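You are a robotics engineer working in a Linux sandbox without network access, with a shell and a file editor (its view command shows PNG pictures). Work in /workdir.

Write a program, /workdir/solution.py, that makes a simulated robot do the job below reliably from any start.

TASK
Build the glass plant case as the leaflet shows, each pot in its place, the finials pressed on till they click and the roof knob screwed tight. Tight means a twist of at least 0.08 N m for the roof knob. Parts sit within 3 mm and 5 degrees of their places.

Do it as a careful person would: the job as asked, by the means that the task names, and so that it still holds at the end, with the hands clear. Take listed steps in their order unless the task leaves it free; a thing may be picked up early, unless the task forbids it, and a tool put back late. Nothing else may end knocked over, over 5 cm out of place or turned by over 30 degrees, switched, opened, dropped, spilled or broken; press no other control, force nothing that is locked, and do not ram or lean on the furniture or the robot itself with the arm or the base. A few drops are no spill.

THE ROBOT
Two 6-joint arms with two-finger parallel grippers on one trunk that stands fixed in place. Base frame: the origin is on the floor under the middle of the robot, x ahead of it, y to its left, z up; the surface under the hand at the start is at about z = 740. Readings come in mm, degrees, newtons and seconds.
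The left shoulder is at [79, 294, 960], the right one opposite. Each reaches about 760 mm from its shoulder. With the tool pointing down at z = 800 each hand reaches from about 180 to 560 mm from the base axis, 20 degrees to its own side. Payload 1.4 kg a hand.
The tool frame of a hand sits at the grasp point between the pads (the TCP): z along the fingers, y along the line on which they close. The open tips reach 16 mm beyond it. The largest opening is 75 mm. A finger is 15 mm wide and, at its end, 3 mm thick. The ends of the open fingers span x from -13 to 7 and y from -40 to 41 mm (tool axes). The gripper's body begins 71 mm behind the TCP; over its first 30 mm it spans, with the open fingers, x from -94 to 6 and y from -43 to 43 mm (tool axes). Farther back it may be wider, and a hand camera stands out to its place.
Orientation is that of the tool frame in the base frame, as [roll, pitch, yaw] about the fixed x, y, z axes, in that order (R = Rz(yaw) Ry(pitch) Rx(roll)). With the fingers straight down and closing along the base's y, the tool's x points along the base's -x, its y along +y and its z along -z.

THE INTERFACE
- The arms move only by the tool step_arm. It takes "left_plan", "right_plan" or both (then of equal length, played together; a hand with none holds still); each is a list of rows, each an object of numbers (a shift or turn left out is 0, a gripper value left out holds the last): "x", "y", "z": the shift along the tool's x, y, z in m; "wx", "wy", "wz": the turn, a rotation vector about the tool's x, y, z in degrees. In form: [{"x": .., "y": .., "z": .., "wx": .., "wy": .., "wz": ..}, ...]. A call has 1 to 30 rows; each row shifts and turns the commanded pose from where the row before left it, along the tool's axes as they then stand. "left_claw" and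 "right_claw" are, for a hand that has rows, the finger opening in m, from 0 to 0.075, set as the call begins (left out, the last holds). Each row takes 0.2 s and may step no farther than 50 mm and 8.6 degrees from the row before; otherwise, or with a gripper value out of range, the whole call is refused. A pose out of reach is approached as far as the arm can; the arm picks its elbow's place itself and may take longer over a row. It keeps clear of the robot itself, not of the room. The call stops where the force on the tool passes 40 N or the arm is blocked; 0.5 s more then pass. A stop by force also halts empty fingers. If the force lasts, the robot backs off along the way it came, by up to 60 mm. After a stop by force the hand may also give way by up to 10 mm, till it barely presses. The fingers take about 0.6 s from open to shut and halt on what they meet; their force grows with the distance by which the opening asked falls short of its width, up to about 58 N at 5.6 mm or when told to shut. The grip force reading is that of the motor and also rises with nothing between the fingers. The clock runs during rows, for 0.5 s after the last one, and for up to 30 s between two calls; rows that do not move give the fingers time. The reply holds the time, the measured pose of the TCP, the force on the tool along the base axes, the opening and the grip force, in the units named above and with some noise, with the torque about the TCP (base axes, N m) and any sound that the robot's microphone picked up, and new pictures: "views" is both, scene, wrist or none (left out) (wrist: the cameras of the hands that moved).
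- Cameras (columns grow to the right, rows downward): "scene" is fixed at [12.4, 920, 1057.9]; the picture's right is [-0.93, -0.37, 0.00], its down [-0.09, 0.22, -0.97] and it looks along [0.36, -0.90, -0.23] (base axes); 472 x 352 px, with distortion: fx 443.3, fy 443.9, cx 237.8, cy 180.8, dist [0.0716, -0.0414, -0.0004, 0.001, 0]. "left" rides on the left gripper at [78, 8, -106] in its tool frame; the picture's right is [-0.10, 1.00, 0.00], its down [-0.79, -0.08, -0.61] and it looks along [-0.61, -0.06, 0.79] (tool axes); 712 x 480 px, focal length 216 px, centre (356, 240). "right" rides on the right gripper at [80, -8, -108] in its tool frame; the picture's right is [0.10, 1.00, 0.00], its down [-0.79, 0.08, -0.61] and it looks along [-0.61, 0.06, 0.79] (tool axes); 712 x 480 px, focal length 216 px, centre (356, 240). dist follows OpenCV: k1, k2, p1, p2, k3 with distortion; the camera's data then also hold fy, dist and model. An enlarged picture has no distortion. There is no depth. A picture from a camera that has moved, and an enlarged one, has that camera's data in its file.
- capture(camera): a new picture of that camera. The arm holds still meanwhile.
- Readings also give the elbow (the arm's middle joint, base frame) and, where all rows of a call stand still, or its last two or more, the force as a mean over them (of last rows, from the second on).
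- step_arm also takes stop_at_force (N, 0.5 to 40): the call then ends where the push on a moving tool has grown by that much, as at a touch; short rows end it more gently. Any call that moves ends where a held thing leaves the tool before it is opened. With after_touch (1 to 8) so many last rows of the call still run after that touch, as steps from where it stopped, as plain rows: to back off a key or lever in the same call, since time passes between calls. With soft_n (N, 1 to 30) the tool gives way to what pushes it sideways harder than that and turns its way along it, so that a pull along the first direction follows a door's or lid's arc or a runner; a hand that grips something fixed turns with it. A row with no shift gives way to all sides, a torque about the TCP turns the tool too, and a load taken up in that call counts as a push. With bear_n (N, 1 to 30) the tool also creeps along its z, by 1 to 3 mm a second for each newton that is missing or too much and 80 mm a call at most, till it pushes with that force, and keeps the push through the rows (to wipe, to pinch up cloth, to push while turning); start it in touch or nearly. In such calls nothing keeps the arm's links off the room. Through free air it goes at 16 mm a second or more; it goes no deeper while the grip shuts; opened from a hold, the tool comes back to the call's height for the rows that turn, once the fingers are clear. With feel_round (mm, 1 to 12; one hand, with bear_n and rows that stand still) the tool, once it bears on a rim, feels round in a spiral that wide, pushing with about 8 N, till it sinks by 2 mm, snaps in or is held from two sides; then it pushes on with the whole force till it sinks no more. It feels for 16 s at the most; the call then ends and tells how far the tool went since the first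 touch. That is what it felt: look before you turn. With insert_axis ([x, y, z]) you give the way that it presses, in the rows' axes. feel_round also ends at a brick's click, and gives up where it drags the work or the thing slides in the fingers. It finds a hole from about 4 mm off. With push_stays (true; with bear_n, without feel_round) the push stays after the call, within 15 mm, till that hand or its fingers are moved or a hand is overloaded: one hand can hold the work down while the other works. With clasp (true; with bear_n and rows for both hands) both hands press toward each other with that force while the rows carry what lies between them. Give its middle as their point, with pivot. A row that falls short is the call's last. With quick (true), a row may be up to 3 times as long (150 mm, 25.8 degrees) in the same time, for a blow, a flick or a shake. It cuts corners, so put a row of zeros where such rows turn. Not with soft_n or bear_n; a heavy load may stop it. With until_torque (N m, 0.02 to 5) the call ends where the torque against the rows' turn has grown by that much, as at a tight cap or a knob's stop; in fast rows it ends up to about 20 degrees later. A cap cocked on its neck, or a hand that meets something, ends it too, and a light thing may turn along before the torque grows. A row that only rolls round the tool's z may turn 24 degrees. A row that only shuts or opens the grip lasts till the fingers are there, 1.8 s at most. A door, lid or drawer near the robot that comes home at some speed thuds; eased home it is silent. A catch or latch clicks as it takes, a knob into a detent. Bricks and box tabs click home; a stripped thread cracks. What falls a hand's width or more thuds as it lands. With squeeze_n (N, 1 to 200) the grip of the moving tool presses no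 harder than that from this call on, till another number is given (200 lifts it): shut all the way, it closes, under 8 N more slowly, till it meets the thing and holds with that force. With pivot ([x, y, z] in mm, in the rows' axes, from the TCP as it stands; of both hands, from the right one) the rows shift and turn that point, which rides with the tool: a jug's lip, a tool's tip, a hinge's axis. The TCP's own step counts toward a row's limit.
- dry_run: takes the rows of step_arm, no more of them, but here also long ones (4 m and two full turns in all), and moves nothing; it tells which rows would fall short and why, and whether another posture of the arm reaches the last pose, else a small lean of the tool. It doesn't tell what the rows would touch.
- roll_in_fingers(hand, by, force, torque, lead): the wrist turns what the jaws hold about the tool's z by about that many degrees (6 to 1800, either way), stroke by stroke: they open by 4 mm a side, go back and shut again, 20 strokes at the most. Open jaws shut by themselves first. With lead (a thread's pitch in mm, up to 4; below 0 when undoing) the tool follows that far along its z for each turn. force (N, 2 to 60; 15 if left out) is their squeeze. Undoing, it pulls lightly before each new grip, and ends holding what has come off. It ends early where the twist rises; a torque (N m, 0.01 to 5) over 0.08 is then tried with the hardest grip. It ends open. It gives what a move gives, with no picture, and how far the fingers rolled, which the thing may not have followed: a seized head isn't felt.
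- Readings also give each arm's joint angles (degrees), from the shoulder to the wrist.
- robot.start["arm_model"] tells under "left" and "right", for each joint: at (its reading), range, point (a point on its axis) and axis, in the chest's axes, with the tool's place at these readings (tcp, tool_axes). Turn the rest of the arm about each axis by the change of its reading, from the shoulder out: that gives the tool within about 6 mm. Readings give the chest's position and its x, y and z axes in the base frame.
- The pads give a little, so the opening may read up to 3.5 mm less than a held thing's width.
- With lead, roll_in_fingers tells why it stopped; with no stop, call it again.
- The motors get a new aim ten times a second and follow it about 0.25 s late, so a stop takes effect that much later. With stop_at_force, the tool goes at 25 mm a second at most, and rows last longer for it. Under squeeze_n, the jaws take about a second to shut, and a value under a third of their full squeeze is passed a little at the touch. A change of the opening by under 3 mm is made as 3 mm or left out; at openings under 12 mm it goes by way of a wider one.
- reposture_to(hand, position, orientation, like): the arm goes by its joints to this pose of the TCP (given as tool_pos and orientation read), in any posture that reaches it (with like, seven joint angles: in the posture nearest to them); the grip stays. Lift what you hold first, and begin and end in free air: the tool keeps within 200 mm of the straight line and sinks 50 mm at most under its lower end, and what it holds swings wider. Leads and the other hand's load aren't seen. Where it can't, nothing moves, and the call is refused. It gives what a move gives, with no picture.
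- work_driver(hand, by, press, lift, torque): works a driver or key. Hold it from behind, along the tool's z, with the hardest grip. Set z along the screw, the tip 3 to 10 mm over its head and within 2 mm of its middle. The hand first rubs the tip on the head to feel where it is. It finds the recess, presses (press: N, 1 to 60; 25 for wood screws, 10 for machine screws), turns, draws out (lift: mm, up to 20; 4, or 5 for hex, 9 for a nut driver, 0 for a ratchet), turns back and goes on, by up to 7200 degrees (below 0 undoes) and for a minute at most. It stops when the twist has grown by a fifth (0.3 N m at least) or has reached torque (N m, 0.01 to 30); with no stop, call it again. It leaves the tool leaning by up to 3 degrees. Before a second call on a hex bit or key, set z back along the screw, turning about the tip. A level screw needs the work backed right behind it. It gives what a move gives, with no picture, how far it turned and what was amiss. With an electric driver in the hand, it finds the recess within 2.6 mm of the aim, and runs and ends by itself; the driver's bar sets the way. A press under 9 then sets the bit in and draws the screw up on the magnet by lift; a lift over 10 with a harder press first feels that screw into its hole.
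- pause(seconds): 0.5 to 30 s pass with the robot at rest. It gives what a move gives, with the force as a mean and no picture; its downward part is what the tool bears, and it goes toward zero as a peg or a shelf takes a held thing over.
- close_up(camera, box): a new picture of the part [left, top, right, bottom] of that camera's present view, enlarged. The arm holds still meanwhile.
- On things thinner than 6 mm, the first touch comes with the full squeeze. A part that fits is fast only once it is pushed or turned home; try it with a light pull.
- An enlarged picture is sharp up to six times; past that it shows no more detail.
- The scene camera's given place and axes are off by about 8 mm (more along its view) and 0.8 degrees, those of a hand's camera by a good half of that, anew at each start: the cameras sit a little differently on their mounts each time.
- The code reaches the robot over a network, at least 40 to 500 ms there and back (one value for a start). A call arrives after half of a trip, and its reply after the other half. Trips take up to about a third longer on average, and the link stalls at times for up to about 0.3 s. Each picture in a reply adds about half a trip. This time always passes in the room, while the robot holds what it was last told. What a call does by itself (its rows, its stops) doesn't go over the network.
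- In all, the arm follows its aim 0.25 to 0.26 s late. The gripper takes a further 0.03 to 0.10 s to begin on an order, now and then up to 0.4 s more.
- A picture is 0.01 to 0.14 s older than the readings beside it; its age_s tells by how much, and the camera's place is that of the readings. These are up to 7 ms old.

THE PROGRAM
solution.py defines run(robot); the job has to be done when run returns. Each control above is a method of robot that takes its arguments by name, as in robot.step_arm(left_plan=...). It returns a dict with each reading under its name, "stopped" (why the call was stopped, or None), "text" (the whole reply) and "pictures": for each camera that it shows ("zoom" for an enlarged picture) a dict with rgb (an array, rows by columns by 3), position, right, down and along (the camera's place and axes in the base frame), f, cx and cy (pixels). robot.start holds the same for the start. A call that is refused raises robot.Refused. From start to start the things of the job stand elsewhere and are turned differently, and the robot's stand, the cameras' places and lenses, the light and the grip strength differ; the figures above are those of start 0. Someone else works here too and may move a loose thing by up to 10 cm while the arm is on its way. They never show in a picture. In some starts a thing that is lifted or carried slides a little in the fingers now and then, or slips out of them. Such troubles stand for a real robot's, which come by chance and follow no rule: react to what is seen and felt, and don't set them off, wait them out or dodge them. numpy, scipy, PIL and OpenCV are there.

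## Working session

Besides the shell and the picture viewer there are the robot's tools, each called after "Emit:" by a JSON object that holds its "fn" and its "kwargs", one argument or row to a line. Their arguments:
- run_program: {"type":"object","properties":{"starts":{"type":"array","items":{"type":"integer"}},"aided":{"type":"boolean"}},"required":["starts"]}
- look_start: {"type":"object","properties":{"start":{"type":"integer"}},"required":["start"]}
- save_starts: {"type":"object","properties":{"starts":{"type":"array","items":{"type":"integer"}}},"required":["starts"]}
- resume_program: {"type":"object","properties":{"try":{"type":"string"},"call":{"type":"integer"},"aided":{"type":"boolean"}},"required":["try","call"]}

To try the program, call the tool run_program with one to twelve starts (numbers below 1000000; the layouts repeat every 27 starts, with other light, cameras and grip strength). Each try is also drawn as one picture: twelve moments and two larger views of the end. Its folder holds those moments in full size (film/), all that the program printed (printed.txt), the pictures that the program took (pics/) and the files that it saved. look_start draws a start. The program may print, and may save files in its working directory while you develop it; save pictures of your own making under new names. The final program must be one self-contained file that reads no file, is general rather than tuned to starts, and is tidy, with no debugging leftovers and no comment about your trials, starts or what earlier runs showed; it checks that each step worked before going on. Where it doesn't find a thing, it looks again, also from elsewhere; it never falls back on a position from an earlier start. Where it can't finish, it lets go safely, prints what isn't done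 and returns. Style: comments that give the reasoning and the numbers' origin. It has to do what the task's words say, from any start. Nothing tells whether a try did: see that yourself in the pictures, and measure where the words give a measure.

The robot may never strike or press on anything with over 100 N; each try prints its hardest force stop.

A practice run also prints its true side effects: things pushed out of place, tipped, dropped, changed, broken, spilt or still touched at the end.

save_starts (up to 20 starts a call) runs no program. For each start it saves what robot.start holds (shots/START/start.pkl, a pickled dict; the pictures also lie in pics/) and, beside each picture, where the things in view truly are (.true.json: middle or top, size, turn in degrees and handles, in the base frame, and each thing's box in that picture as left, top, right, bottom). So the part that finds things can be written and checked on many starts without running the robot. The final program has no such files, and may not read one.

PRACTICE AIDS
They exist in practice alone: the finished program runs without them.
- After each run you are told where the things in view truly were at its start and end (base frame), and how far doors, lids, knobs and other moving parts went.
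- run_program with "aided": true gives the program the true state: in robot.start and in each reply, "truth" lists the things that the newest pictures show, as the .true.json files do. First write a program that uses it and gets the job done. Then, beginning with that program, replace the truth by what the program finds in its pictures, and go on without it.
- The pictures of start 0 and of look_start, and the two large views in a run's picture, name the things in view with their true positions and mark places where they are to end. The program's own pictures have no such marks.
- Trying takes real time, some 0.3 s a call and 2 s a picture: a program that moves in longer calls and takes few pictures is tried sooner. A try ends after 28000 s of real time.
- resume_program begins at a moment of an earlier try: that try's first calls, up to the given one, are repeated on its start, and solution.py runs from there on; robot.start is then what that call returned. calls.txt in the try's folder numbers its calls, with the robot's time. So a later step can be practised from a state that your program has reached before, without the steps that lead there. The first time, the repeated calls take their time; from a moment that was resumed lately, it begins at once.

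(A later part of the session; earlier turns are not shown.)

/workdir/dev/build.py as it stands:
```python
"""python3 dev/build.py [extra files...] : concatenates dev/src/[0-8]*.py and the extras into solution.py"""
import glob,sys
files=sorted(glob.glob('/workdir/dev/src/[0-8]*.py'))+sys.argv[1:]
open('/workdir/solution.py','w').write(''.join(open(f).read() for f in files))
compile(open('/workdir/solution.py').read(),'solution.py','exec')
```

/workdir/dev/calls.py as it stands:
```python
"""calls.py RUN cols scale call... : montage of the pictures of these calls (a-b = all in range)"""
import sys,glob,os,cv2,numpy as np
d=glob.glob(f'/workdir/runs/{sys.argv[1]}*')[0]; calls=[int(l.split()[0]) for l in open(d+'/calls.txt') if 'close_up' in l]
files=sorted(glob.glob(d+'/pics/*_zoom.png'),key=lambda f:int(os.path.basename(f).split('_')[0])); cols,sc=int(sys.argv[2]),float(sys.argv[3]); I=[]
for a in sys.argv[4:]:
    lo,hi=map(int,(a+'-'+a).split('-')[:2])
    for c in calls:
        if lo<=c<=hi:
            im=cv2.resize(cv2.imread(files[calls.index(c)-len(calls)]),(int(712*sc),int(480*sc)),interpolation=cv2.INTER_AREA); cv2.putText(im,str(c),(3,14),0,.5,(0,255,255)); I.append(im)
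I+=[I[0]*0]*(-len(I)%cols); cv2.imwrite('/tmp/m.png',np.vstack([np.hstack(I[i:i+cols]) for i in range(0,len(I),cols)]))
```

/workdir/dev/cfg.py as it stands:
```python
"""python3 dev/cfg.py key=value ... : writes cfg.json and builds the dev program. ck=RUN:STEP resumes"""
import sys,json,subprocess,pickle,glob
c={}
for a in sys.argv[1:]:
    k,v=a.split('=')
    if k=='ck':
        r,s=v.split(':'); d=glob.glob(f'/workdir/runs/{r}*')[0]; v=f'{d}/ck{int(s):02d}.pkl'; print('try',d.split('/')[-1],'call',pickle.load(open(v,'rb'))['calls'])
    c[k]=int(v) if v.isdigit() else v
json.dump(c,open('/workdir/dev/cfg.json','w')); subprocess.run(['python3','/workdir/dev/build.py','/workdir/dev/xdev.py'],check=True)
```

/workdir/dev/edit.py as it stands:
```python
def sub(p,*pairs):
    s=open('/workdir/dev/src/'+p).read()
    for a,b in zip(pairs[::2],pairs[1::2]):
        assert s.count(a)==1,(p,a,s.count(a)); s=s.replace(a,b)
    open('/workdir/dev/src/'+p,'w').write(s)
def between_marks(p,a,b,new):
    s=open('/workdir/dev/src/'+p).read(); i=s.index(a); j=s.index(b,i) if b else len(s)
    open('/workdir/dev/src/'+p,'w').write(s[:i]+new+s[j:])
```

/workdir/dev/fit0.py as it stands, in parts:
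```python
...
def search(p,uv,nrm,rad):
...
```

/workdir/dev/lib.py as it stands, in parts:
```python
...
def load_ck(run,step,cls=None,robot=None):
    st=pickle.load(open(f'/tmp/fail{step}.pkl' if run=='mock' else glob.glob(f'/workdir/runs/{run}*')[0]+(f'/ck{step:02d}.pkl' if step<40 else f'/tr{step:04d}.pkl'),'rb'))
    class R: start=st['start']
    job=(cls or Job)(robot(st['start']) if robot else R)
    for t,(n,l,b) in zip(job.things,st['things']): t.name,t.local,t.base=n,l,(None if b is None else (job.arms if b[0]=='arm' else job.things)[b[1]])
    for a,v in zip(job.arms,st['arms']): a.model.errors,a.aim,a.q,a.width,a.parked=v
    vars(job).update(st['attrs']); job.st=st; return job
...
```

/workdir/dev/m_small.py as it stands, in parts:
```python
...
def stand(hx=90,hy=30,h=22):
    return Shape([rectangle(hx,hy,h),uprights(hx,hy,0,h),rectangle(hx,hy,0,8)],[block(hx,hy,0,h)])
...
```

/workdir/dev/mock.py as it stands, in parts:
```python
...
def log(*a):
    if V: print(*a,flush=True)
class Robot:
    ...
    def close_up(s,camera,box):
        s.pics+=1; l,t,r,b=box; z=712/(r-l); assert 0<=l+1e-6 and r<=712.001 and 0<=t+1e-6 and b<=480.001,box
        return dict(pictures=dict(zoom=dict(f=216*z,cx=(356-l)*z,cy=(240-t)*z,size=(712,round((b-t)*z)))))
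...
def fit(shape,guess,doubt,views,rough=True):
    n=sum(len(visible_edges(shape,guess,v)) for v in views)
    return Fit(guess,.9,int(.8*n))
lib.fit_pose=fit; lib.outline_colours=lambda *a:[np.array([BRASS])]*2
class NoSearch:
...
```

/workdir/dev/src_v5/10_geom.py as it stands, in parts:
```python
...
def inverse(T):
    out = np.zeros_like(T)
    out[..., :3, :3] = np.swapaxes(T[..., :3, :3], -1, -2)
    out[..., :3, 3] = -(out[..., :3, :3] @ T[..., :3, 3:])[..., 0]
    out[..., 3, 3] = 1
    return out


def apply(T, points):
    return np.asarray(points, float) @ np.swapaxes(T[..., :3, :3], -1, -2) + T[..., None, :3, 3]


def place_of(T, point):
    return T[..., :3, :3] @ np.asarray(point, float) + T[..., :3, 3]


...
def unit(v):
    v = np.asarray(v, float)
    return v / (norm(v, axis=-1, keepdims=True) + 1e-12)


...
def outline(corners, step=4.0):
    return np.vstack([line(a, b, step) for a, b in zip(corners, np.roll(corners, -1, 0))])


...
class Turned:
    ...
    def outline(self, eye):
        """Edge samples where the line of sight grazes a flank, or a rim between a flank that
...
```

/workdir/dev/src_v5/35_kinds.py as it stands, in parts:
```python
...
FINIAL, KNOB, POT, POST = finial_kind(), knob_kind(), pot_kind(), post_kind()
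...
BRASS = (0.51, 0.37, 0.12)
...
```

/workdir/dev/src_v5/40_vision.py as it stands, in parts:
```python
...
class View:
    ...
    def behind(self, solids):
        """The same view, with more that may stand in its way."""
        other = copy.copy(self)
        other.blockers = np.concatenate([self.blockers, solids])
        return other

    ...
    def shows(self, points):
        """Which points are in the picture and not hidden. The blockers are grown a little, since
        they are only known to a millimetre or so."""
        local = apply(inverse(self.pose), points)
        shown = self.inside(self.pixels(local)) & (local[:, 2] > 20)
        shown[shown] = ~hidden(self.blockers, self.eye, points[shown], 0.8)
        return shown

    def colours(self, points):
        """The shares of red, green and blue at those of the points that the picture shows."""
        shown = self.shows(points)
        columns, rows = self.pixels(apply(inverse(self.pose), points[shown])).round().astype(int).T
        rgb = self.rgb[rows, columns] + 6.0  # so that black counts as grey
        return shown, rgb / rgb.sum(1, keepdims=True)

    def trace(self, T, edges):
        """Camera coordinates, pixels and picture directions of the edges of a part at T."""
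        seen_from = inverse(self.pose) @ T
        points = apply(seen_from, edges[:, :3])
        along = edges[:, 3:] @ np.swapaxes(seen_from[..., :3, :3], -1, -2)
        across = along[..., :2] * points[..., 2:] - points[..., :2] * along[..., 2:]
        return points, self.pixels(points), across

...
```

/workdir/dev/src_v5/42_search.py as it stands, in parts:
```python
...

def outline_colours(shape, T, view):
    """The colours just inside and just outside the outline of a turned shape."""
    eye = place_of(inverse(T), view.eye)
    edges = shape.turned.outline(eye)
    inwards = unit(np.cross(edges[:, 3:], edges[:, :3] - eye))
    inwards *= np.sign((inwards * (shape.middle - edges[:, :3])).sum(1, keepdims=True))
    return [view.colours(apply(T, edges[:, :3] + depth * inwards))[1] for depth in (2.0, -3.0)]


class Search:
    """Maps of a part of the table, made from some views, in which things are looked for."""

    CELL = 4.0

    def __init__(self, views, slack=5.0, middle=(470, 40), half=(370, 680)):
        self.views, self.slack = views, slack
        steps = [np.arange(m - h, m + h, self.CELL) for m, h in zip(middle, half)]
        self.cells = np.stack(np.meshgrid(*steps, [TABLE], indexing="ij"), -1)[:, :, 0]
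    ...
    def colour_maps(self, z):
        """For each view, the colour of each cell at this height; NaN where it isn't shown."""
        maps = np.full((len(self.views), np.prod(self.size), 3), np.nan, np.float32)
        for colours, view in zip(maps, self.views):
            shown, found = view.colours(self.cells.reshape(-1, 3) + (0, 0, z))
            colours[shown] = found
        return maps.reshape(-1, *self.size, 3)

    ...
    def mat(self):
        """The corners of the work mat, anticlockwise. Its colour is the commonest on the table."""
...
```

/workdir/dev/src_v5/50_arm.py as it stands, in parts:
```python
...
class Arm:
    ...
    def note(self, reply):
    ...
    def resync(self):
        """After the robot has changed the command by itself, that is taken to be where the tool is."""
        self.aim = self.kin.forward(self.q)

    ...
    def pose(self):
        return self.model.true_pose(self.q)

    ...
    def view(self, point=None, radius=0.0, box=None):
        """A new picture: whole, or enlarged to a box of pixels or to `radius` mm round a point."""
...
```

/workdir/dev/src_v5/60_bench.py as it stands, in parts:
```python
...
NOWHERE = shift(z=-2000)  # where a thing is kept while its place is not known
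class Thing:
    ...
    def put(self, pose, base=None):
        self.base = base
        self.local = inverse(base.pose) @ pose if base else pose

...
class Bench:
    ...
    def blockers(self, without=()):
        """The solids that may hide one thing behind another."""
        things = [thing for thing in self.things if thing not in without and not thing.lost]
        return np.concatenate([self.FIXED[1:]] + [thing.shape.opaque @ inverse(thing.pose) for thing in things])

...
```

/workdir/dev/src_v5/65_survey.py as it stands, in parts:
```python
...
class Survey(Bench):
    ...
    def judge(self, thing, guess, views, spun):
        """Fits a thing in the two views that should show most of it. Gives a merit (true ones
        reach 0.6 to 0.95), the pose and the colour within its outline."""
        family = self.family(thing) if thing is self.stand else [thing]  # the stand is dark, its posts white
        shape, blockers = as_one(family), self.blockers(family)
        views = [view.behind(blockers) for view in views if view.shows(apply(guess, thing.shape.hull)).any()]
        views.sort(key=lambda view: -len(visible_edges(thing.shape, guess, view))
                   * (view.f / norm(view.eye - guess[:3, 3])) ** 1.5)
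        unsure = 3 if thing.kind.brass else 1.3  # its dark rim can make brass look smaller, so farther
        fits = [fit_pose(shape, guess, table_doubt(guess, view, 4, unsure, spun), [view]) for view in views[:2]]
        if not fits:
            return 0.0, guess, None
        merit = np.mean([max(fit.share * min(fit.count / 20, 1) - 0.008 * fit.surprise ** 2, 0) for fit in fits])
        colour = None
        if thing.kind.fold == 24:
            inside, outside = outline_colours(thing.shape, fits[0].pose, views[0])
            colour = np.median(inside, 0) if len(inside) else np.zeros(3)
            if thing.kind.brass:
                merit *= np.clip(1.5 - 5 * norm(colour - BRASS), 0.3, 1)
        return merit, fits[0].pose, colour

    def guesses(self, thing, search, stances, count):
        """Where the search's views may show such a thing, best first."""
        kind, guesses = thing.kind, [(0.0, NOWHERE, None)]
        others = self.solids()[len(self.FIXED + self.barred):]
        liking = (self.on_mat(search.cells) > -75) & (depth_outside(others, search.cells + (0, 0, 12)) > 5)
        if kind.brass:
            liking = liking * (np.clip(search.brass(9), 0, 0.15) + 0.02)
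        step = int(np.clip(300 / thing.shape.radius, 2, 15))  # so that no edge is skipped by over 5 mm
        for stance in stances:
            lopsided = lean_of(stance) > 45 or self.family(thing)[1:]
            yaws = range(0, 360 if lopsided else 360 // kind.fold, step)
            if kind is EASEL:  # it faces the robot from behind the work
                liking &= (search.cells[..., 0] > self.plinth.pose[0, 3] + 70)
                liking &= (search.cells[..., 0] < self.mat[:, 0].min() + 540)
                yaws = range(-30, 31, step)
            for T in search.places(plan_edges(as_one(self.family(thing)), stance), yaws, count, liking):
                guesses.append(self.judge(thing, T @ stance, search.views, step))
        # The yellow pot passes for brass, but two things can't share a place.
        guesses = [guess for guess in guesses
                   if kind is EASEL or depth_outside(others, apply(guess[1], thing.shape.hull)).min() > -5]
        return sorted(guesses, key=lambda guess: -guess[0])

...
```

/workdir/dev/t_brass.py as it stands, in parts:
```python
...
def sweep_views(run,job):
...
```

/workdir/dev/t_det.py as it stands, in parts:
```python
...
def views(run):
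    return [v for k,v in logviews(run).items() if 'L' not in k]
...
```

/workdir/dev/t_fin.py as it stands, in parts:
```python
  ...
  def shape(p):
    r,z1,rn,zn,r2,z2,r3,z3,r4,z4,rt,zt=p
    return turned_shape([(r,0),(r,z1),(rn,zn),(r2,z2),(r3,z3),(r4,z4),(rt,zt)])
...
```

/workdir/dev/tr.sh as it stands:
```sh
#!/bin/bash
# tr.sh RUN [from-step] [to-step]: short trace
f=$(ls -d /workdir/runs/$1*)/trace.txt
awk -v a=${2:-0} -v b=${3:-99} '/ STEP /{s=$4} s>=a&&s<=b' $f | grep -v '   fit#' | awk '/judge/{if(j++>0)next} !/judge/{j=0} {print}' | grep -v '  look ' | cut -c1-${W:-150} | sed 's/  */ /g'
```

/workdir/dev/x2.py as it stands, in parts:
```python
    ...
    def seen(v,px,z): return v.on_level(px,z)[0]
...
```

```bash
cd /workdir/dev; python3 - <<'E'
from edit import *
sub('40_vision.py', '''        """The shares of red, green and blue at those of the points that the picture shows."""''', '''        """Red, green and blue at those of the points that the picture shows."""''',
"""        rgb = self.rgb[rows, columns] + 6.0  # so that black counts as grey
        return shown, rgb / rgb.sum(1, keepdims=True)
""", """        return shown, self.rgb[rows, columns] + 6.0  # so that black counts as grey
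""")
between_marks('42_search.py', "def outline_colours", "class Search", '''def shares(rgb):
    return rgb / rgb.sum(-1, keepdims=True)


def outline_colours(shape, T, view, *depths):
    """The colours so many mm inside the outline of a turned shape; grey if none of that shows."""
    eye = place_of(inverse(T), view.eye)
    edges = shape.turned.outline(eye)
    inwards = unit(np.cross(edges[:, 3:], edges[:, :3] - eye))
    inwards *= np.sign((inwards * (shape.middle - edges[:, :3])).sum(1, keepdims=True))
    rgb = view.colours(apply(T, np.vstack([edges[:, :3] + depth * inwards for depth in depths])))[1]
    return rgb if len(rgb) else np.ones((1, 3))


def brassiness(shape, T, view):
    """Up to 1 for what looks like a brass part. Wood has nearly the same colour, but it is matt,
    and its colour goes on outside the outline."""
    hue = norm(np.median(shares(outline_colours(shape, T, view, 2)), 0) - BRASS)
    dark, light = np.percentile(outline_colours(shape, T, view, 1.5, 3, 4.5, 6).sum(1), (10, 90))
    around = np.mean(norm(shares(outline_colours(shape, T, view, -4)) - BRASS, axis=1) < 0.08)
    return np.clip([1.5 - 5 * hue, 0.4 + np.log(light / dark), 1.3 - around], 0.3, 1).prod()


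''')
sub('42_search.py', "colours[shown] = found", "colours[shown] = shares(found)")
sub('65_survey.py', """        colour = None
        if thing.kind.fold == 24:
            inside, outside = outline_colours(thing.shape, fits[0].pose, views[0])
            colour = np.median(inside, 0) if len(inside) else np.zeros(3)
            if thing.kind.brass:
                merit *= np.clip(1.5 - 5 * norm(colour - BRASS), 0.3, 1)
        return merit, fits[0].pose, colour
""", """        if thing.kind.brass:
            merit *= np.mean([brassiness(thing.shape, fit.pose, view) for fit, view in zip(fits, views)])
        colours = outline_colours(thing.shape, fits[0].pose, views[0], 2) if thing.kind is POT else np.ones((1, 3))
        return merit, fits[0].pose, np.median(shares(colours), 0)
""", """        if kind.brass:
            liking = liking * (""", """        liking &= search.cells[..., 0] > self.mat[:, 0].min() - 25  # beyond the table's rim is the floor
        if kind.brass:
            liking = liking * (""")
E
sed -i 's/lib.outline_colours=lambda \*a:\[np.array(\[BRASS\])\]\*2/lib.outline_colours=lambda *a:np.array([BRASS]); lib.brassiness=lambda *a:1./' mock.py
cat > t_b2.py <<'E'
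from t_brass import *
for run in sys.argv[1:]:
  job=load_ck(run,1); job.barred=[]; views=sweep_views(run,job); out=[]
  for things,n in (([job.knob],13),(job.finials,37)):
    true=[t.middle for t in things if not t.lost]; keep=[t.pose for t in things]; K=things[0].kind
    for t in things: t.put(NOWHERE)
    s=Search([v.behind(job.blockers()) for v in views]); seen=[]
    for m,T,c in job.guesses(things[0],s,K.stances[:1],n):
        mid=place_of(T,K.shape.middle)
        if m<.25 or any(norm(mid-o)<14 for o in seen): continue
        seen.append(mid); out.append(('T' if min(norm(mid-t) for t in true)<10 else '-%d,%d:'%tuple(mid[:2]))+'%.2f'%m)
    out.append('|')
    for t,T in zip(things,keep): t.put(T)
  print(run,*out)
E
./py t_b2.py 045 041 040 033 032 > /tmp/a.txt 2>&1 & ./py t_b2.py 039 037 036 034 018 014 > /tmp/b.txt 2>&1; wait; cat /tmp/a.txt /tmp/b.txt | cut -c1-170
```

```text
045 T0.83 | T0.92 T0.87 T0.74 -211,65:0.68 -172,289:0.44 -188,-297:0.34 |
041 T0.67 | T0.83 T0.80 T0.80 T0.78 -217,496:0.28 |
040 T0.92 | T0.98 T0.94 T0.90 T0.77 -375,-375:0.34 -238,228:0.25 |
033 T0.89 | T0.89 T0.89 T0.86 T0.71 -295,-242:0.43 |
032 T0.85 -229,229:0.26 | T0.79 T0.78 T0.73 T0.68 -257,-221:0.30 -237,71:0.28 -234,250:0.26 |
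039 T0.83 | T0.87 T0.81 T0.78 T0.78 -468,582:0.38 |
037 T0.92 | T0.88 T0.85 T0.79 T0.66 -377,-390:0.33 |
036 T0.71 -317,598:0.38 -287,706:0.29 -340,-382:0.28 | T0.83 T0.70 T0.68 T0.67 -335,705:0.44 -261,-218:0.37 T0.36 -299,702:0.35 -312,705:0.31 -226,-69:0.31 -216,264:0.29 
034 T0.87 -235,-61:0.25 | T0.92 T0.92 T0.87 T0.78 -234,250:0.39 -219,-268:0.33 -257,-222:0.33 -235,-237:0.27 |
018 T0.90 | T0.84 T0.84 T0.77 T0.74 |
014 T0.86 | T0.90 T0.80 T0.76 T0.73 -202,282:0.32 |
```

```bash
cd /workdir; python3 dev/cfg.py halt=14
```

```text
(no output)
```

Emit:
{"fn": "run_program", "kwargs": {
  "starts": [46]
}}

```text
start 46: the program ran to its end; ended at 1211 s after 711 calls; force stops 0; side effects: none; picture: runs/046_start46/film.png
truly, at the start (base frame, mm): case plinth middle [376.0, 65.0, 752.0], turned 69.0 degrees; pot grid middle [325.0, 307.0, 758.0], turned 54.0 degrees; orange thumb pot middle [484.0, 446.0, 773.0], turned -93.0 degrees; blue thumb pot middle [392.0, 434.0, 773.0], turned -45.0 degrees; yellow thumb pot middle [578.0, 50.0, 773.0], turned 88.0 degrees; white thumb pot middle [203.0, 398.0, 773.0], turned -136.0 degrees; corner post middle [484.0, -322.0, 819.0], turned -90.0 degrees; corner post middle [530.0, -322.0, 819.0], turned -90.0 degrees; corner post middle [576.0, -322.0, 819.0], turned -90.0 degrees; corner post middle [622.0, -321.0, 819.0], turned -90.0 degrees; short pane middle [451.0, 295.0, 799.0], turned -90.0 degrees; short pane middle [487.0, 295.0, 799.0], turned -90.0 degrees; long pane middle [523.0, 295.0, 799.0], turned -90.0 degrees; long pane middle [559.0, 295.0, 799.0], turned -90.0 degrees; top frame middle [313.0, -223.0, 745.0], turned -106.0 degrees; glazed roof middle [499.0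, -189.0, 775.0], turned -87.0 degrees
truly, at the end (base frame, mm): case plinth middle [328.0, 33.0, 752.0], turned 83.0 degrees; pot grid middle [328.0, 34.0, 764.0], turned 83.0 degrees; orange thumb pot middle [354.0, 66.0, 779.0], turned -158.0 degrees; blue thumb pot middle [347.0, -5.0, 779.0], turned 94.0 degrees; yellow thumb pot middle [311.0, 71.0, 779.0], turned 68.0 degrees; white thumb pot middle [303.0, -1.0, 779.0], turned 99.0 degrees; corner post middle [392.0, 106.0, 821.0], turned -7.0 degrees; corner post middle [283.0, 119.0, 821.0], turned -7.0 degrees; corner post middle [374.0, -53.0, 821.0], turned -7.0 degrees; corner post middle [264.0, -40.0, 821.0], turned -7.0 degrees; short pane middle [338.0, 112.0, 818.0], turned 173.0 degrees; short pane middle [319.0, -46.0, 818.0], turned 173.0 degrees; long pane middle [274.0, 40.0, 818.0], turned 83.0 degrees; long pane middle [383.0, 27.0, 818.0], turned -97.0 degrees; top frame middle [328.0, 33.0, 879.0], turned -97.0 degrees; glazed roof middle [328.0, 34.0, 912.0], turned -98.0 degrees
reached step 24 calls 711 real 1239 cpu 75
```

```bash
cd /workdir; cat > dev/sum.sh <<'E'
#!/bin/bash
# sum.sh RUN: one line per step: calls, legs, lowered heights, troubles, weakest fit
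awk '/ STEP /{if(s!="")print s,"calls",c-c0,"|",o,"| min fit",m,mw; s=$4" "$6" "$7; split($1,a,"["); c0=a[2]; o=""; m=9} {split($1,a,"["); c=a[2]} /  ! /{o=o" !"($0~/snap/?"snap":$0~/torque grew/?"torque":$0~/out of reach/?"reach":$0)} / leg /{o=o" L"} /lowered/{o=o" "$5} /TROUBLE/{$1=$2=$3=""; o=o" ["$0"]"} /fit#/{for(i=1;i<NF;i++)if($i=="sh"&&$(i+1)<m){m=$(i+1);mw=$(i-1)}} END{print s,o}' $(ls -d /workdir/runs/$1*)/trace.txt | sed 's/  */ /g' | cut -c1-${W:-170}
E
chmod +x dev/sum.sh; dev/sum.sh 046
```

```text
0 the parts calls 61 | | min fit 9 
1 the plinth calls 15 | L | min fit 0.98 plinth
2 grid calls 24 | L -0.7 | min fit 0.88 plinth
3 orange pot calls 18 | L -1.1 | min fit 0.79 pot
4 blue pot calls 19 | L -1.2 | min fit 0.79 pot
5 yellow pot calls 17 | L -1.8 | min fit 0.87 pot(held)
6 white pot calls 18 | L -0.9 | min fit 0.73 pot(held)
7 posts calls 13 | L 0.8 | min fit 0.82 knob
8 posts calls 21 | L 0.3 | min fit 0.88 post
9 posts calls 26 | L 18.4 -0.7 | min fit 0.86 post(held)
10 posts calls 24 | L -0.0 | min fit 0.81 post(held)
11 posts calls 21 | L -1.1 | min fit 0.76 post(held)
12 panes calls 44 | L -1.5 | min fit 0.84 pane
13 panes calls 29 | L 1.1 | min fit 0.81 plinth
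14 panes calls 28 | L -1.6 | min fit 0.87 pane(held)
15 panes calls 42 | L -0.6 | min fit 0.73 pane
16 frame calls 0 | | min fit 9 pane
17 frame calls 24 | L -1.4 | min fit 0.89 frame(held)
18 finials calls 43 | L -0.6 L 3.7 L !snap | min fit 0.73 finial(held)
19 finials calls 42 | L -1.2 L 3.2 L !snap | min fit 0.69 finial(held)
20 finials calls 38 | L -0.8 L 3.2 L !snap | min fit 0.73 finial
21 finials calls 43 | L -0.7 L 3.5 L !snap | min fit 0.71 finial(held)
22 roof calls 23 | L -0.8 | min fit 0.66 roof(held)
23 knob calls 65 | L -1.1 !reach !torque | min fit 0.75 frame
24 
```

View /workdir/runs/046_start46/film.png

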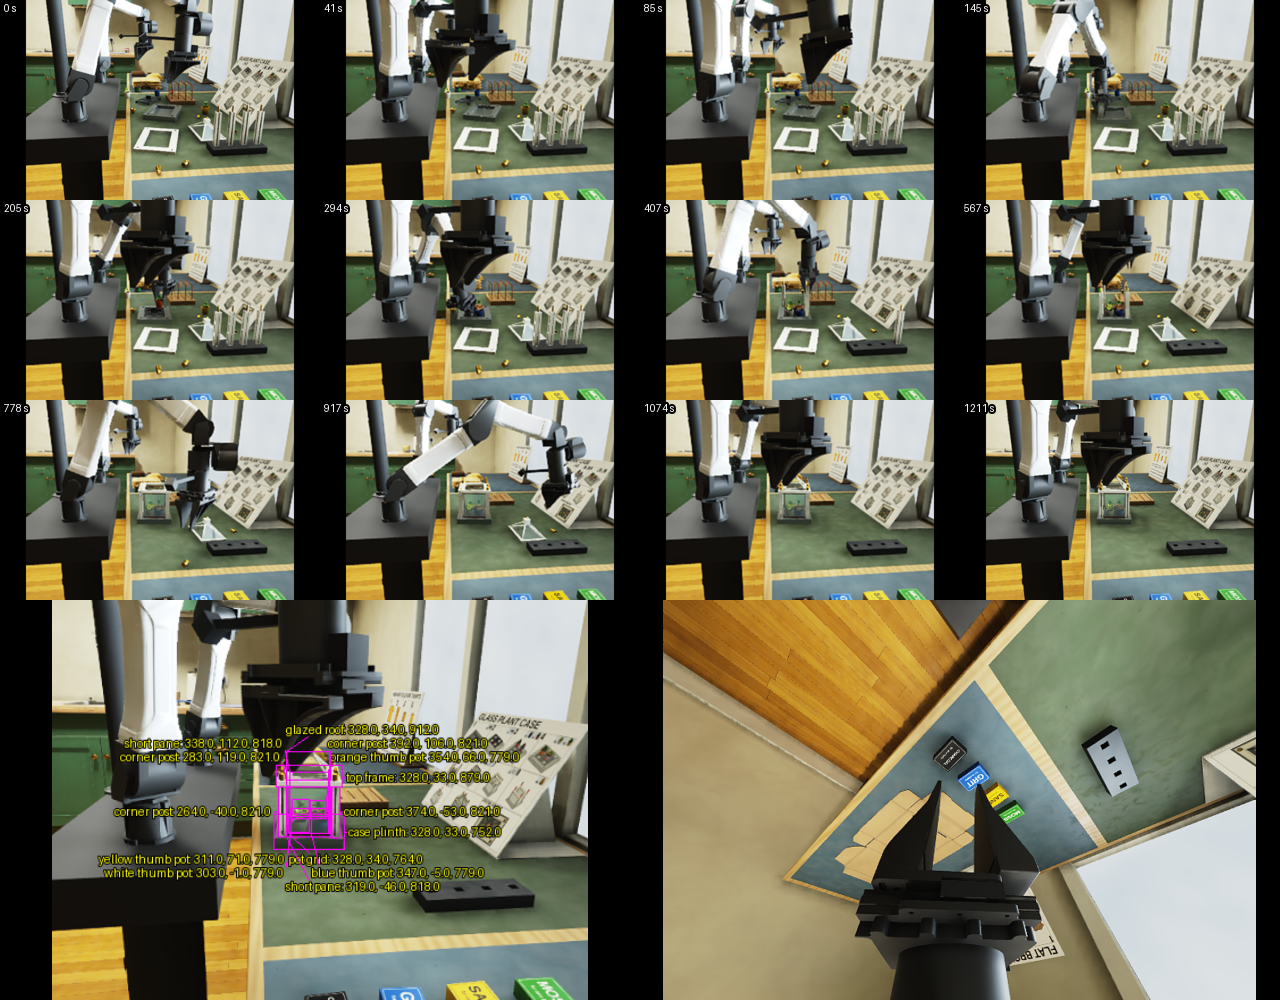

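Emit:
{"fn": "run_program", "kwargs": {
  "starts": [29,49]
}}

```text
start 29: the program ran to its end; ended at 638 s after 402 calls; force stops 0; side effects: case post0 is still touched; picture: runs/047_start29/film.png
truly, at the start (base frame, mm): case plinth middle [437.0, 200.0, 752.0], turned -90.0 degrees; pot grid middle [346.0, 400.0, 758.0], turned -54.0 degrees; orange thumb pot middle [488.0, 594.0, 773.0], turned -161.0 degrees; blue thumb pot middle [360.0, 608.0, 773.0], turned -65.0 degrees; yellow thumb pot middle [306.0, 146.0, 773.0], turned -19.0 degrees; white thumb pot middle [347.0, 537.0, 773.0], turned 36.0 degrees; corner post middle [559.0, -174.0, 819.0], turned -97.0 degrees; corner post middle [605.0, -180.0, 819.0], turned -97.0 degrees; corner post middle [651.0, -186.0, 819.0], turned -97.0 degrees; corner post middle [696.0, -192.0, 819.0], turned -97.0 degrees; short pane middle [510.0, 401.0, 799.0], turned -75.0 degrees; short pane middle [544.0, 410.0, 799.0], turned -75.0 degrees; long pane middle [579.0, 419.0, 799.0], turned -75.0 degrees; long pane middle [614.0, 429.0, 799.0], turned -75.0 degrees; top frame middle [373.0, -6.0, 745.0], turned -179.0 degrees; glazed roof middle [561.0, -19.0, 775.0], turned -116.0 degrees
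truly, at the end (base frame, mm): case plinth middle [437.0, 200.0, 752.0], turned -90.0 degrees; pot grid middle [438.0, 201.0, 764.0], turned -90.0 degrees; orange thumb pot middle [460.0, 237.0, 779.0], turned -161.0 degrees; blue thumb pot middle [460.0, 164.0, 779.0], turned 179.0 degrees; yellow thumb pot middle [417.0, 237.0, 779.0], turned 43.0 degrees; white thumb pot middle [416.0, 165.0, 779.0], turned 126.0 degrees; corner post middle [380.0, 115.0, 845.0], turned 1.0 degrees; corner post middle [573.0, -25.0, 819.0], turned -67.0 degrees; corner post middle [616.0, -6.0, 819.0], turned -67.0 degrees; corner post middle [658.0, 11.0, 819.0], turned -67.0 degrees; short pane middle [515.0, 402.0, 799.0], turned -75.0 degrees; short pane middle [544.0, 410.0, 799.0], turned -75.0 degrees; long pane middle [579.0, 419.0, 799.0], turned -75.0 degrees; long pane middle [614.0, 429.0, 799.0], turned -75.0 degrees; top frame middle [469.0, 578.0, 745.0], turned -173.0 degrees; glazed roof middle [553.0, 68.0, 775.0], turned -158.0 degrees
step 8 the posts call 402 Traceback (most recent call last):
  File "solution.py", line 2639, in run
    step()
    ~~~~^^
  File "solution.py", line 2455, in fit_next
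    self.carry(thing, seat)
    ~~~~~~~~~~^^^^^^^^^^^^^
  File "solution.py", line 2354, in carry
    self.set_down(thing, self.leg)
    ~~~~~~~~~~~~~^^^^^^^^^^^^^^^^^
  File "solution.py", line 2245, in set_down
    raise Trouble("the %s does not go in" % thing.name)
<run_path>.Trouble: the post does not go in

start 49: the program ran to its end; ended at 1268 s after 797 calls; force stops 1, the hardest at 40 N; side effects: none; picture: runs/047_start49/film.png
truly, at the start (base frame, mm): case plinth middle [378.0, 136.0, 752.0], turned -93.0 degrees; pot grid middle [548.0, 156.0, 758.0], turned 173.0 degrees; orange thumb pot middle [534.0, 476.0, 773.0], turned -161.0 degrees; blue thumb pot middle [255.0, 208.0, 773.0], turned -119.0 degrees; yellow thumb pot middle [355.0, 490.0, 773.0], turned 7.0 degrees; white thumb pot middle [626.0, 388.0, 773.0], turned 132.0 degrees; corner post middle [432.0, -303.0, 819.0], turned -86.0 degrees; corner post middle [478.0, -300.0, 819.0], turned -86.0 degrees; corner post middle [524.0, -297.0, 819.0], turned -86.0 degrees; corner post middle [570.0, -294.0, 819.0], turned -86.0 degrees; short pane middle [441.0, 345.0, 799.0], turned -90.0 degrees; short pane middle [477.0, 345.0, 799.0], turned -90.0 degrees; long pane middle [513.0, 345.0, 799.0], turned -90.0 degrees; long pane middle [549.0, 345.0, 799.0], turned -90.0 degrees; top frame middle [350.0, -122.0, 745.0], turned -91.0 degrees; glazed roof middle [561.0, -48.0, 775.0], turned -113.0 degrees
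truly, at the end (base frame, mm): case plinth middle [379.0, 136.0, 752.0], turned -93.0 degrees; pot grid middle [379.0, 136.0, 764.0], turned 86.0 degrees; orange thumb pot middle [403.0, 172.0, 779.0], turned -43.0 degrees; blue thumb pot middle [399.0, 99.0, 779.0], turned 117.0 degrees; yellow thumb pot middle [361.0, 174.0, 779.0], turned 1.0 degrees; white thumb pot middle [356.0, 102.0, 779.0], turned 117.0 degrees; corner post middle [438.0, 213.0, 821.0], turned -3.0 degrees; corner post middle [328.0, 219.0, 821.0], turned -3.0 degrees; corner post middle [429.0, 53.0, 821.0], turned -3.0 degrees; corner post middle [319.0, 59.0, 821.0], turned -3.0 degrees; short pane middle [384.0, 216.0, 818.0], turned -4.0 degrees; short pane middle [374.0, 56.0, 818.0], turned 177.0 degrees; long pane middle [324.0, 139.0, 818.0], turned -94.0 degrees; long pane middle [433.0, 133.0, 818.0], turned 86.0 degrees; top frame middle [379.0, 136.0, 879.0], turned -94.0 degrees; glazed roof middle [379.0, 136.0, 912.0], turned -95.0 degrees
reached step 24 calls 797 real 1130 cpu 77
```

```bash
cd /workdir; dev/sum.sh 047_start49; W=140 dev/tr.sh 047_start29 7 | cut -c1-140 | head -30; awk '/STEP 8/{f=1} f' runs/047_start29/trace.txt | grep "fit#" | head -14 | cut -c1-110
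```

```text
0 the parts calls 68 | | min fit 9 
1 the plinth calls 0 | | min fit 9 
2 grid calls 23 | L -1.6 | min fit 0.79 grid(held)
3 orange pot calls 21 | L -1.1 | min fit 0.82 pot
4 blue pot calls 19 | L -0.5 | min fit 0.76 pot(held)
5 yellow pot calls 20 | L -1.4 | min fit 0.89 pot(held)
6 white pot calls 36 | L -1.3 | min fit 0.86 pot(held)
7 posts calls 12 | L -1.8 | min fit 0.80 knob(held)
8 posts calls 34 | L 14.2 -3.4 | min fit 0.85 post(held)
9 posts calls 31 | L 16.6 -1.9 | min fit 0.81 post(held)
10 posts calls 21 | L -1.4 | min fit 0.83 post(held)
11 posts calls 33 | L 16.2 -0.7 | min fit 0.75 post(held)
12 panes calls 33 | L 1.8 | min fit 0.77 plinth
13 panes calls 29 | L -2.3 | min fit 0.81 pane(held)
14 panes calls 32 | L -2.4 | min fit 0.75 pane
15 panes calls 45 | L -2.4 | min fit 0.78 pane
16 frame calls 0 | | min fit 9 pane
17 frame calls 24 | L -1.6 | min fit 0.82 post
18 finials calls 34 | L 0.8 L !snap | min fit 0.72 frame
19 finials calls 51 | L -1.7 L 1.4 L !snap | min fit 0.58 finial(held)
20 finials calls 64 | L ![582 700s] ! step_arm stopped in row 5 (right hand): the held thing left the tool; the commanded pose is now the measured one ['stopped in row 5 
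21 finials calls 43 | L [ the finial is not where it was expected] -0.6 ![654 798s] ! step_arm stopped in row 2 (right hand): the force on the tool passed its limit at 40
22 roof calls 42 | L 4.5 -2.1 | min fit 0.61 roof
23 knob calls 69 | L -0.0 !reach !torque | min fit 0.73 frame
24 
[158 213s] STEP 7 the posts
[158 215s] leg knob left from [549. 127. 767.] lean 15 to [324. 572. 767.] lean 15 table
[160 218s] judge knob 0.90 [547.49 126.48 737.82] [0.33 0.33 0.33]
[169 228s] lowered h -1.7 lag 3.3 F [-1.3 -2. 10.8]
[171 230s] STEP 8 the posts
[171 230s] leg post right from [ 558. -174. 857.] lean 24 to [383. 122. 859.] lean 24 plinth
[174 233s] judge post stand 0.87 [ 628.2 -182.8 741.3] [0.33 0.33 0.33]
[181 244s] TROUBLE the right hand lost its load
[190 253s] judge post 0.41 [260.5 85.81 747.86] [0.33 0.33 0.33]
[192 255s] judge post 0.40 [472.75 17.57 748.08] [0.33 0.33 0.33]
[194 257s] judge post 0.36 [260.03 85.29 746.46] [0.33 0.33 0.33]
[196 259s] judge post 0.32 [262.92 66.39 749.36] [0.33 0.33 0.33]
[198 261s] judge post 0.48 [255.57 68.64 748.04] [0.33 0.33 0.33]
[198 262s] find post True [254. 6.]
[198 262s] leg post left from [254. -25. 758.] lean 0 to [282. 271. 758.] lean 0 table
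[201 268s] judge post 0.30 [260.08 80.54 747.84] [0.33 0.33 0.33]
[201 269s] leg frame left from [454. -0. 758.] lean 15 to [390. 587. 758.] lean 15 table
[203 271s] judge frame 0.75 [360.25 -3.43 741.84] [0.33 0.33 0.33]
[203 271s] leg frame left from [357. -58. 758.] lean 15 to [453. 536. 758.] lean 15 table
[205 274s] judge frame 0.78 [360.89 -2.71 741.93] [0.33 0.33 0.33]
[215 290s] lowered h 1.6 lag 6.8 F [ 0.1 -0.3 12.5]
[217 293s] leg post left from [276. 30. 758.] lean 0 to [312. 270. 758.] lean 0 table
[221 299s] judge post 0.47 [260.32 62.26 748.28] [0.33 0.33 0.33]
[223 302s] judge post 0.50 [258.65 218.29 748.24] [0.33 0.33 0.33]
[225 304s] judge post 0.49 [259.48 230.13 748.19] [0.33 0.33 0.33]
[225 304s] find post True [259. 136.]
[225 304s] leg post left from [259. 91. 759.] lean 31 to [481. 282. 866.] lean 59 plinth
[227 305s] judge post 0.52 [259.04 209.77 748.02] [0.33 0.33 0.33]
[229 309s] TROUBLE the post has moved
[229 310s] leg post left from [259. 250. 759.] lean 31 to [481. 282. 866.] lean 59 plinth
[176 235s]    fit#25 post sh 0.90 n 208 su 1.2 d [-0.04  1.11  1.38 -0.45 -0.03  0.09] sd [0.36 0.11 0.62 0.07
[207 276s]    fit#26 frame sh 0.90 n 257 su 1.5 d [-0.48  0.12  1.82 -0.18  0.03 -0.26] sd [0.1  0.07 0.14 0.1
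[213 288s]    fit#27 frame(held) sh 0.99 n 306 su 0.3 d [-0.1  -0.06  0.12 -0.07  0.1   0.11] sd [0.06 0.07 0.
[229 309s]    fit#28 post sh 0.54 n 99 su 2.6 d [-6.7  -0.08 -0.15  0.01  0.54  0.27] sd [1.74 0.11 2.4  0.09 
[229 309s]    fit#29 post sh 0.53 n 96 su 0.9 d [-6.64  0.35 -0.67  0.08  0.48  0.33] sd [5.17 0.11 6.95 0.09 
[229 309s]    fit#30 post sh 0.66 n 122 su 3.0 d [-6.42 15.84 29.21 -1.11  0.52  0.32] sd [2.03 0.09 0.98 0.08
[243 328s]    fit#31 post sh 0.53 n 90 su 1.2 d [-0.25  0.41  0.86  0.07  0.38  0.19] sd [1.66 0.13 2.26 0.1  
[243 328s]    fit#32 post sh 0.69 n 116 su 3.2 d [ 0.1   3.01 15.2   0.85  1.07  0.18] sd [1.72 0.11 6.31 0.08
[243 328s]    fit#33 post sh 0.54 n 122 su 2.7 d [-16.75  -4.37  15.17   1.54   6.21   0.09] sd [0.44 0.1  0.1
[253 346s]    fit#34 post sh 0.59 n 80 su 2.5 d [-5.95  2.08 -0.49  0.2   0.42  0.01] sd [1.67 0.12 0.45 0.1  
[253 346s]    fit#35 post sh 0.56 n 88 su 4.8 d [-6.1  19.12 14.15  1.07  0.48 -0.49] sd [2.66 0.11 0.24 0.09 
[253 346s]    fit#36 post sh 0.70 n 108 su 3.1 d [-5.86 18.36 28.85 -2.46  0.38 -0.1 ] sd [1.92 0.1  0.24 0.1 
[259 360s]    fit#37 post sh 0.69 n 129 su 1.2 d [-0.9  -1.54  1.24 -0.31  0.03  0.15] sd [0.72 0.11 0.17 0.08
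[264 368s]    fit#38 post(held) sh 0.75 n 66 su 1.0 d [-0.2   0.4   1.11  0.87 -0.21  0.35] sd [1.   0.15 0.21
```

View /workdir/runs/047_start29/film.png

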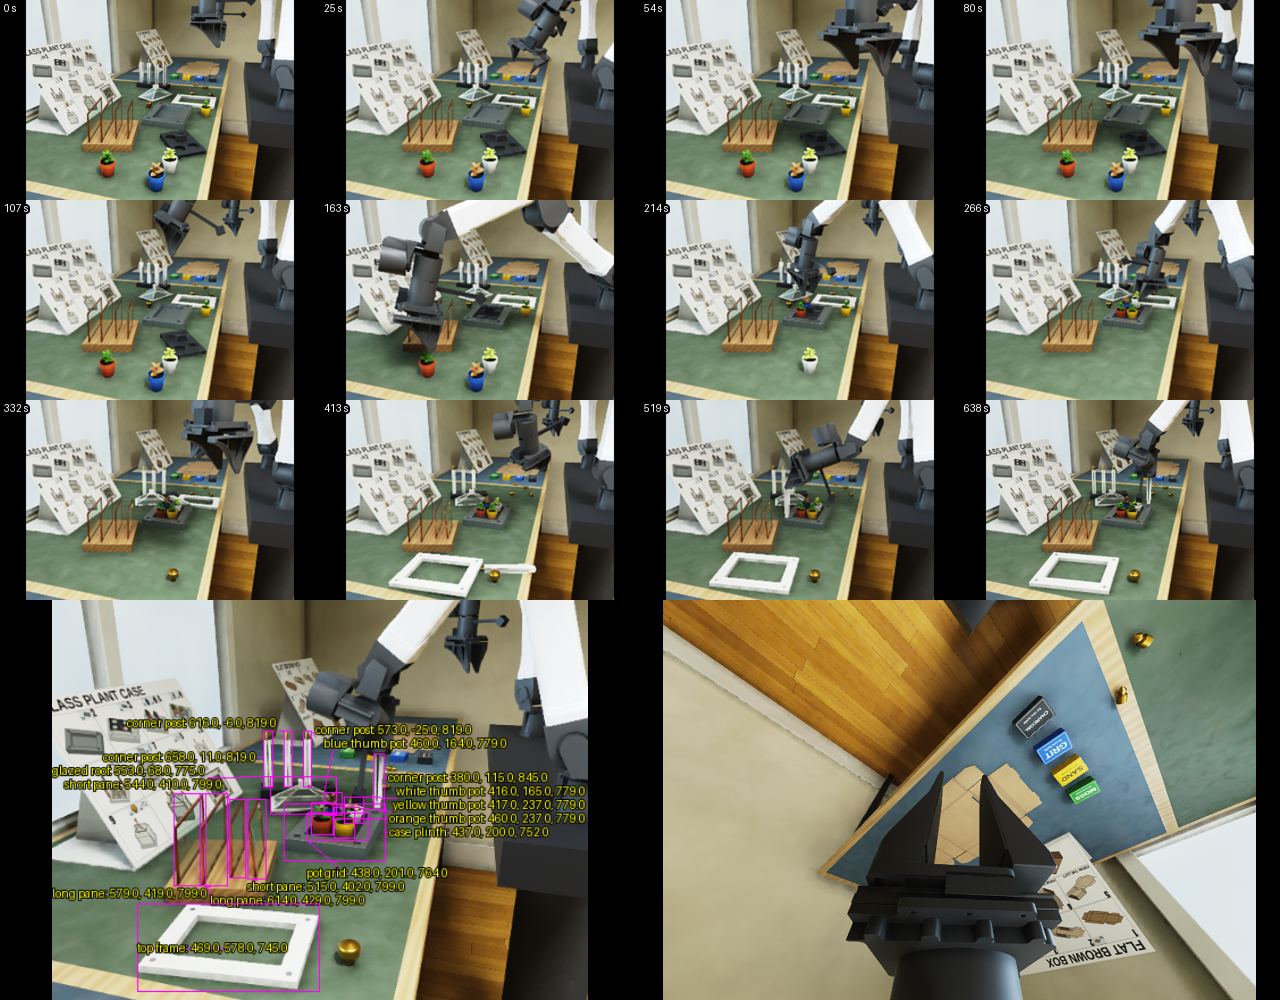

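```bash
cd /workdir; sed -n '174,184p' runs/047_start29/calls.txt | tr '\n' ';'; ls runs/047_start29/film | tr '\n' ' '; awk -F'[][ ]' '$2>=176 && $2<=190' runs/047_start29/trace.txt | cut -c1-200;  W=200 dev/tr.sh 047_start29 8 | tail -n +24 | grep -v judge | cut -c1-130 | head -40; cd dev; python3 calls.py 047_start29 4 0.45 174-192
```

```text
174 306.5 s close_up;175 309.9 s step_arm;176 310.0 s close_up;177 312.1 s step_arm;178 313.2 s step_arm;179 314.3 s step_arm;180 316.0 s step_arm;181 320.3 s step_arm;182 323.0 s step_arm;183 325.8 s step_arm;184 326.0 s close_up;00_0s.png 01_25s.png 02_54s.png 03_80s.png 04_107s.png 05_163s.png 06_214s.png 07_266s.png 08_332s.png 09_413s.png 10_519s.png 11_638s.png [176 235s]    fit#25 post sh 0.90 n 208 su 1.2 d [-0.04  1.11  1.38 -0.45 -0.03  0.09] sd [0.36 0.11 0.62 0.07 0.26 0.4 ]
[181 244s]   TROUBLE the right hand lost its load
[184 248s]   look [383. 122. 821.]
[186 249s]   look [383. 122. 821.]
[188 251s]   look [493. 122. 821.]
[190 253s]   look [379. 113. 750.]
[190 253s]     judge post 0.41 [260.5   85.81 747.86] [0.33 0.33 0.33]
[190 253s]     judge post 0.46 [478.02  16.07 748.46] [0.33 0.33 0.33]
[190 253s]     judge post 0.36 [261.74 -84.93 747.5 ] [0.33 0.33 0.33]
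[190 253s]     judge post 0.33 [260.84 103.24 747.35] [0.33 0.33 0.33]
[190 253s]     judge post 0.31 [262.82  51.78 748.42] [0.33 0.33 0.33]
[190 253s]     judge post 0.37 [261.9  154.73 748.16] [0.33 0.33 0.33]
[229 309s] TROUBLE the post has moved
[229 310s] leg post left from [259. 250. 759.] lean 31 to [481. 282. 866.] lean 59 plinth
[239 322s] find post True [251. 323.]
[239 323s] leg post left from [251. 278. 759.] lean 31 to [481. 282. 866.] lean 59 plinth
[243 328s] TROUBLE the post has moved
[243 328s] leg post left from [257. 278. 759.] lean 31 to [481. 282. 866.] lean 59 plinth
[245 332s] leg post left from [257. 352. 759.] lean 15 to [325. 268. 759.] lean 15 table
[249 338s] find post True [253. 363.]
[249 339s] leg post left from [252. 318. 759.] lean 31 to [481. 282. 866.] lean 59 plinth
[253 346s] TROUBLE the post has moved
[253 349s] leg post left from [256. 455. 758.] lean 0 to [313. 155. 758.] lean 0 table
[255 354s] leg post left from [271. 517. 759.] lean 15 to [291. 338. 759.] lean 15 table
[266 371s] lowered h -1.0 lag 4.6 F [-2.7 -8.5 25.9]
[268 374s] leg post left from [291. 258. 759.] lean 31 to [481. 282. 866.] lean 59 plinth
[286 394s] lowered h 14.9 lag 8.2 F [-2.1 -0.5 7. ]
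[300 408s] lowered h 19.1 lag 3.2 F [-1.3 1.1 3.4]
[311 419s] lowered h 15.6 lag 7.5 F [-2.8 0.1 5.1]
[321 429s] lowered h 15.5 lag 7.3 F [-5.3 0.7 5.9]
[335 443s] lowered h 17.3 lag 0.6 F [0.1 0. 2.6]
[343 451s] lowered h 17.3 lag 1.6 F [-0.1 0.2 3.1]
[344 452s] TROUBLE the post does not go in
[347 459s] leg post left from [393. 247. 953.] lean 20 to [382. 132. 866.] lean 59 plinth
[350 465s] TROUBLE the plinth is not where it was expected
[357 472s] lowered h 19.0 lag 4.4 F [1.4 0.8 4.3]
[361 476s] TROUBLE the plinth is not where it was expected
[368 483s] lowered h 19.4 lag 5.4 F [-2.4 0.3 4.7]
[372 487s] TROUBLE the plinth is not where it was expected
[377 492s] lowered h 19.0 lag 6.8 F [-1.4 2.1 7.8]
[381 496s] TROUBLE the plinth is not where it was expected
[385 501s] lowered h 19.4 lag 6.2 F [0.5 2.7 6.4]
[389 505s] TROUBLE the plinth is not where it was expected
[394 510s] lowered h 19.6 lag 5.9 F [-0.8 1.2 6.5]
[398 513s] TROUBLE the plinth is not where it was expected
[401 516s] lowered h 19.4 lag 7.0 F [0.5 2.4 6.4]
[402 518s] TROUBLE the post does not go in
```

View /tmp/m.png

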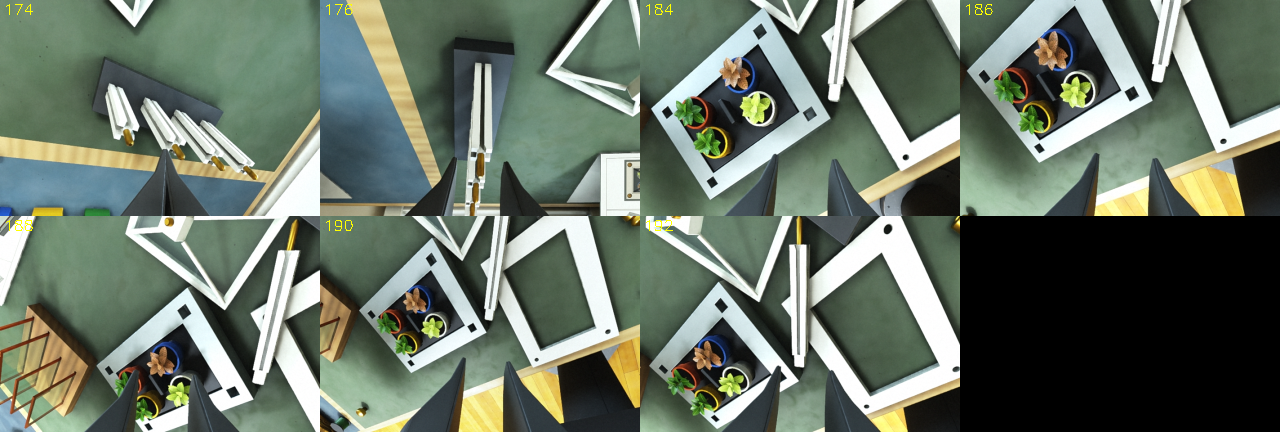

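```bash
cd /workdir; W=150 dev/tr.sh 047_start49 20 22 | cut -c1-150; cat > /tmp/x.py <<'E'
arm=job.arms[1]; arm.note(arm.robot.robot.start); arm.resync(); log('pose',arm.pose[:3,3],'F',arm.force,'w',arm.width)
v=arm.view(); v=arm.view(job.stand.middle+(-60,0,20),70); arm.robot.close_up(camera='scene',box=[100,60,330,230])
E
python3 dev/cfg.py ck=047_start29:8 extra=/tmp/x.py
```

```text
[572 688s] STEP 20 the finials
[572 689s] leg finial right from [ 671. -352. 758.] lean 35 to [461. -57. 758.] lean 35 table
[575 694s] judge finial 0.81 [ 675.76 -367.53 745.52] [0.33 0.33 0.33]
[582 700s] ! step_arm stopped in row 5 (right hand): the held thing left the tool; the commanded pose is now the measured one ['stopped in row 5 (ri
[582 700s] TROUBLE the right hand lost its load
[585 705s] judge finial 0.63 [ 715.87 -355.71 744.92] [0.33 0.33 0.33]
[587 709s] judge finial 0.87 [ 713.76 -355.25 746.26] [0.33 0.33 0.33]
[587 709s] find finial True [ 710. -341.]
[587 710s] leg finial right from [ 704. -343. 757.] lean 46 to [ 337. -178. 757.] lean 46 table
[589 712s] judge finial 0.81 [ 713.93 -354.39 747.23] [0.33 0.33 0.33]
[600 728s] lowered h -0.3 lag 4.6 F [-0.6 -2.3 9.1]
[602 730s] leg finial left from [ 337. -172. 759.] lean 15 to [427. 37. 899.] lean 75 plinth
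[605 736s] judge finial 0.89 [ 352.33 -173.49 747.08] [0.33 0.33 0.33]
[623 757s] lowered h 1.1 lag 6.3 F [-2. 0.4 2.8]
[625 760s] leg finial left from [435. 44. 904.] lean 15 to [435. 43. 904.] lean 15 plinth
[636 773s] ! step_arm None ['heard: snap']
[638 776s] STEP 21 the finials
[638 778s] leg finial right from [ 663. -210. 759.] lean 35 to [ 296. -203. 759.] lean 35 table
[641 783s] judge finial 0.76 [ 662.43 -211.14 746.38] [0.33 0.33 0.33]
[649 794s] TROUBLE the finial is not where it was expected
[652 797s] lowered h -0.6 lag 6.3 F [ -0.8 -10.3 28.7]
[654 798s] ! step_arm stopped in row 2 (right hand): the force on the tool passed its limit at 40 N (the readings are from after the stop); the comm
[654 798s] leg finial left from [ 296. -179. 757.] lean 50 to [319. 47. 907.] lean 40 plinth
[657 804s] judge finial 0.68 [ 297.58 -203.38 747.86] [0.33 0.33 0.33]
[670 821s] lowered h 3.1 lag 5.7 F [-0.8 -2. 5.8]
[672 826s] leg finial left from [326. 53. 904.] lean 15 to [325. 52. 904.] lean 15 plinth
[681 837s] ! step_arm None ['heard: snap']
[683 840s] STEP 22 the roof
[683 840s] leg roof right from [563. -74. 805.] lean 44 to [388. 117. 942.] lean 44 plinth
[686 845s] judge roof 0.95 [566.95 -64.86 740.25] [0.33 0.33 0.33]
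[705 863s] lowered h 4.5 lag 8.2 F [-0.3 -1.6 7.2]
[722 882s] lowered h -2.1 lag 7.7 F [ 0.6 -1.1 6.6]
try 047_start29 call 171
```

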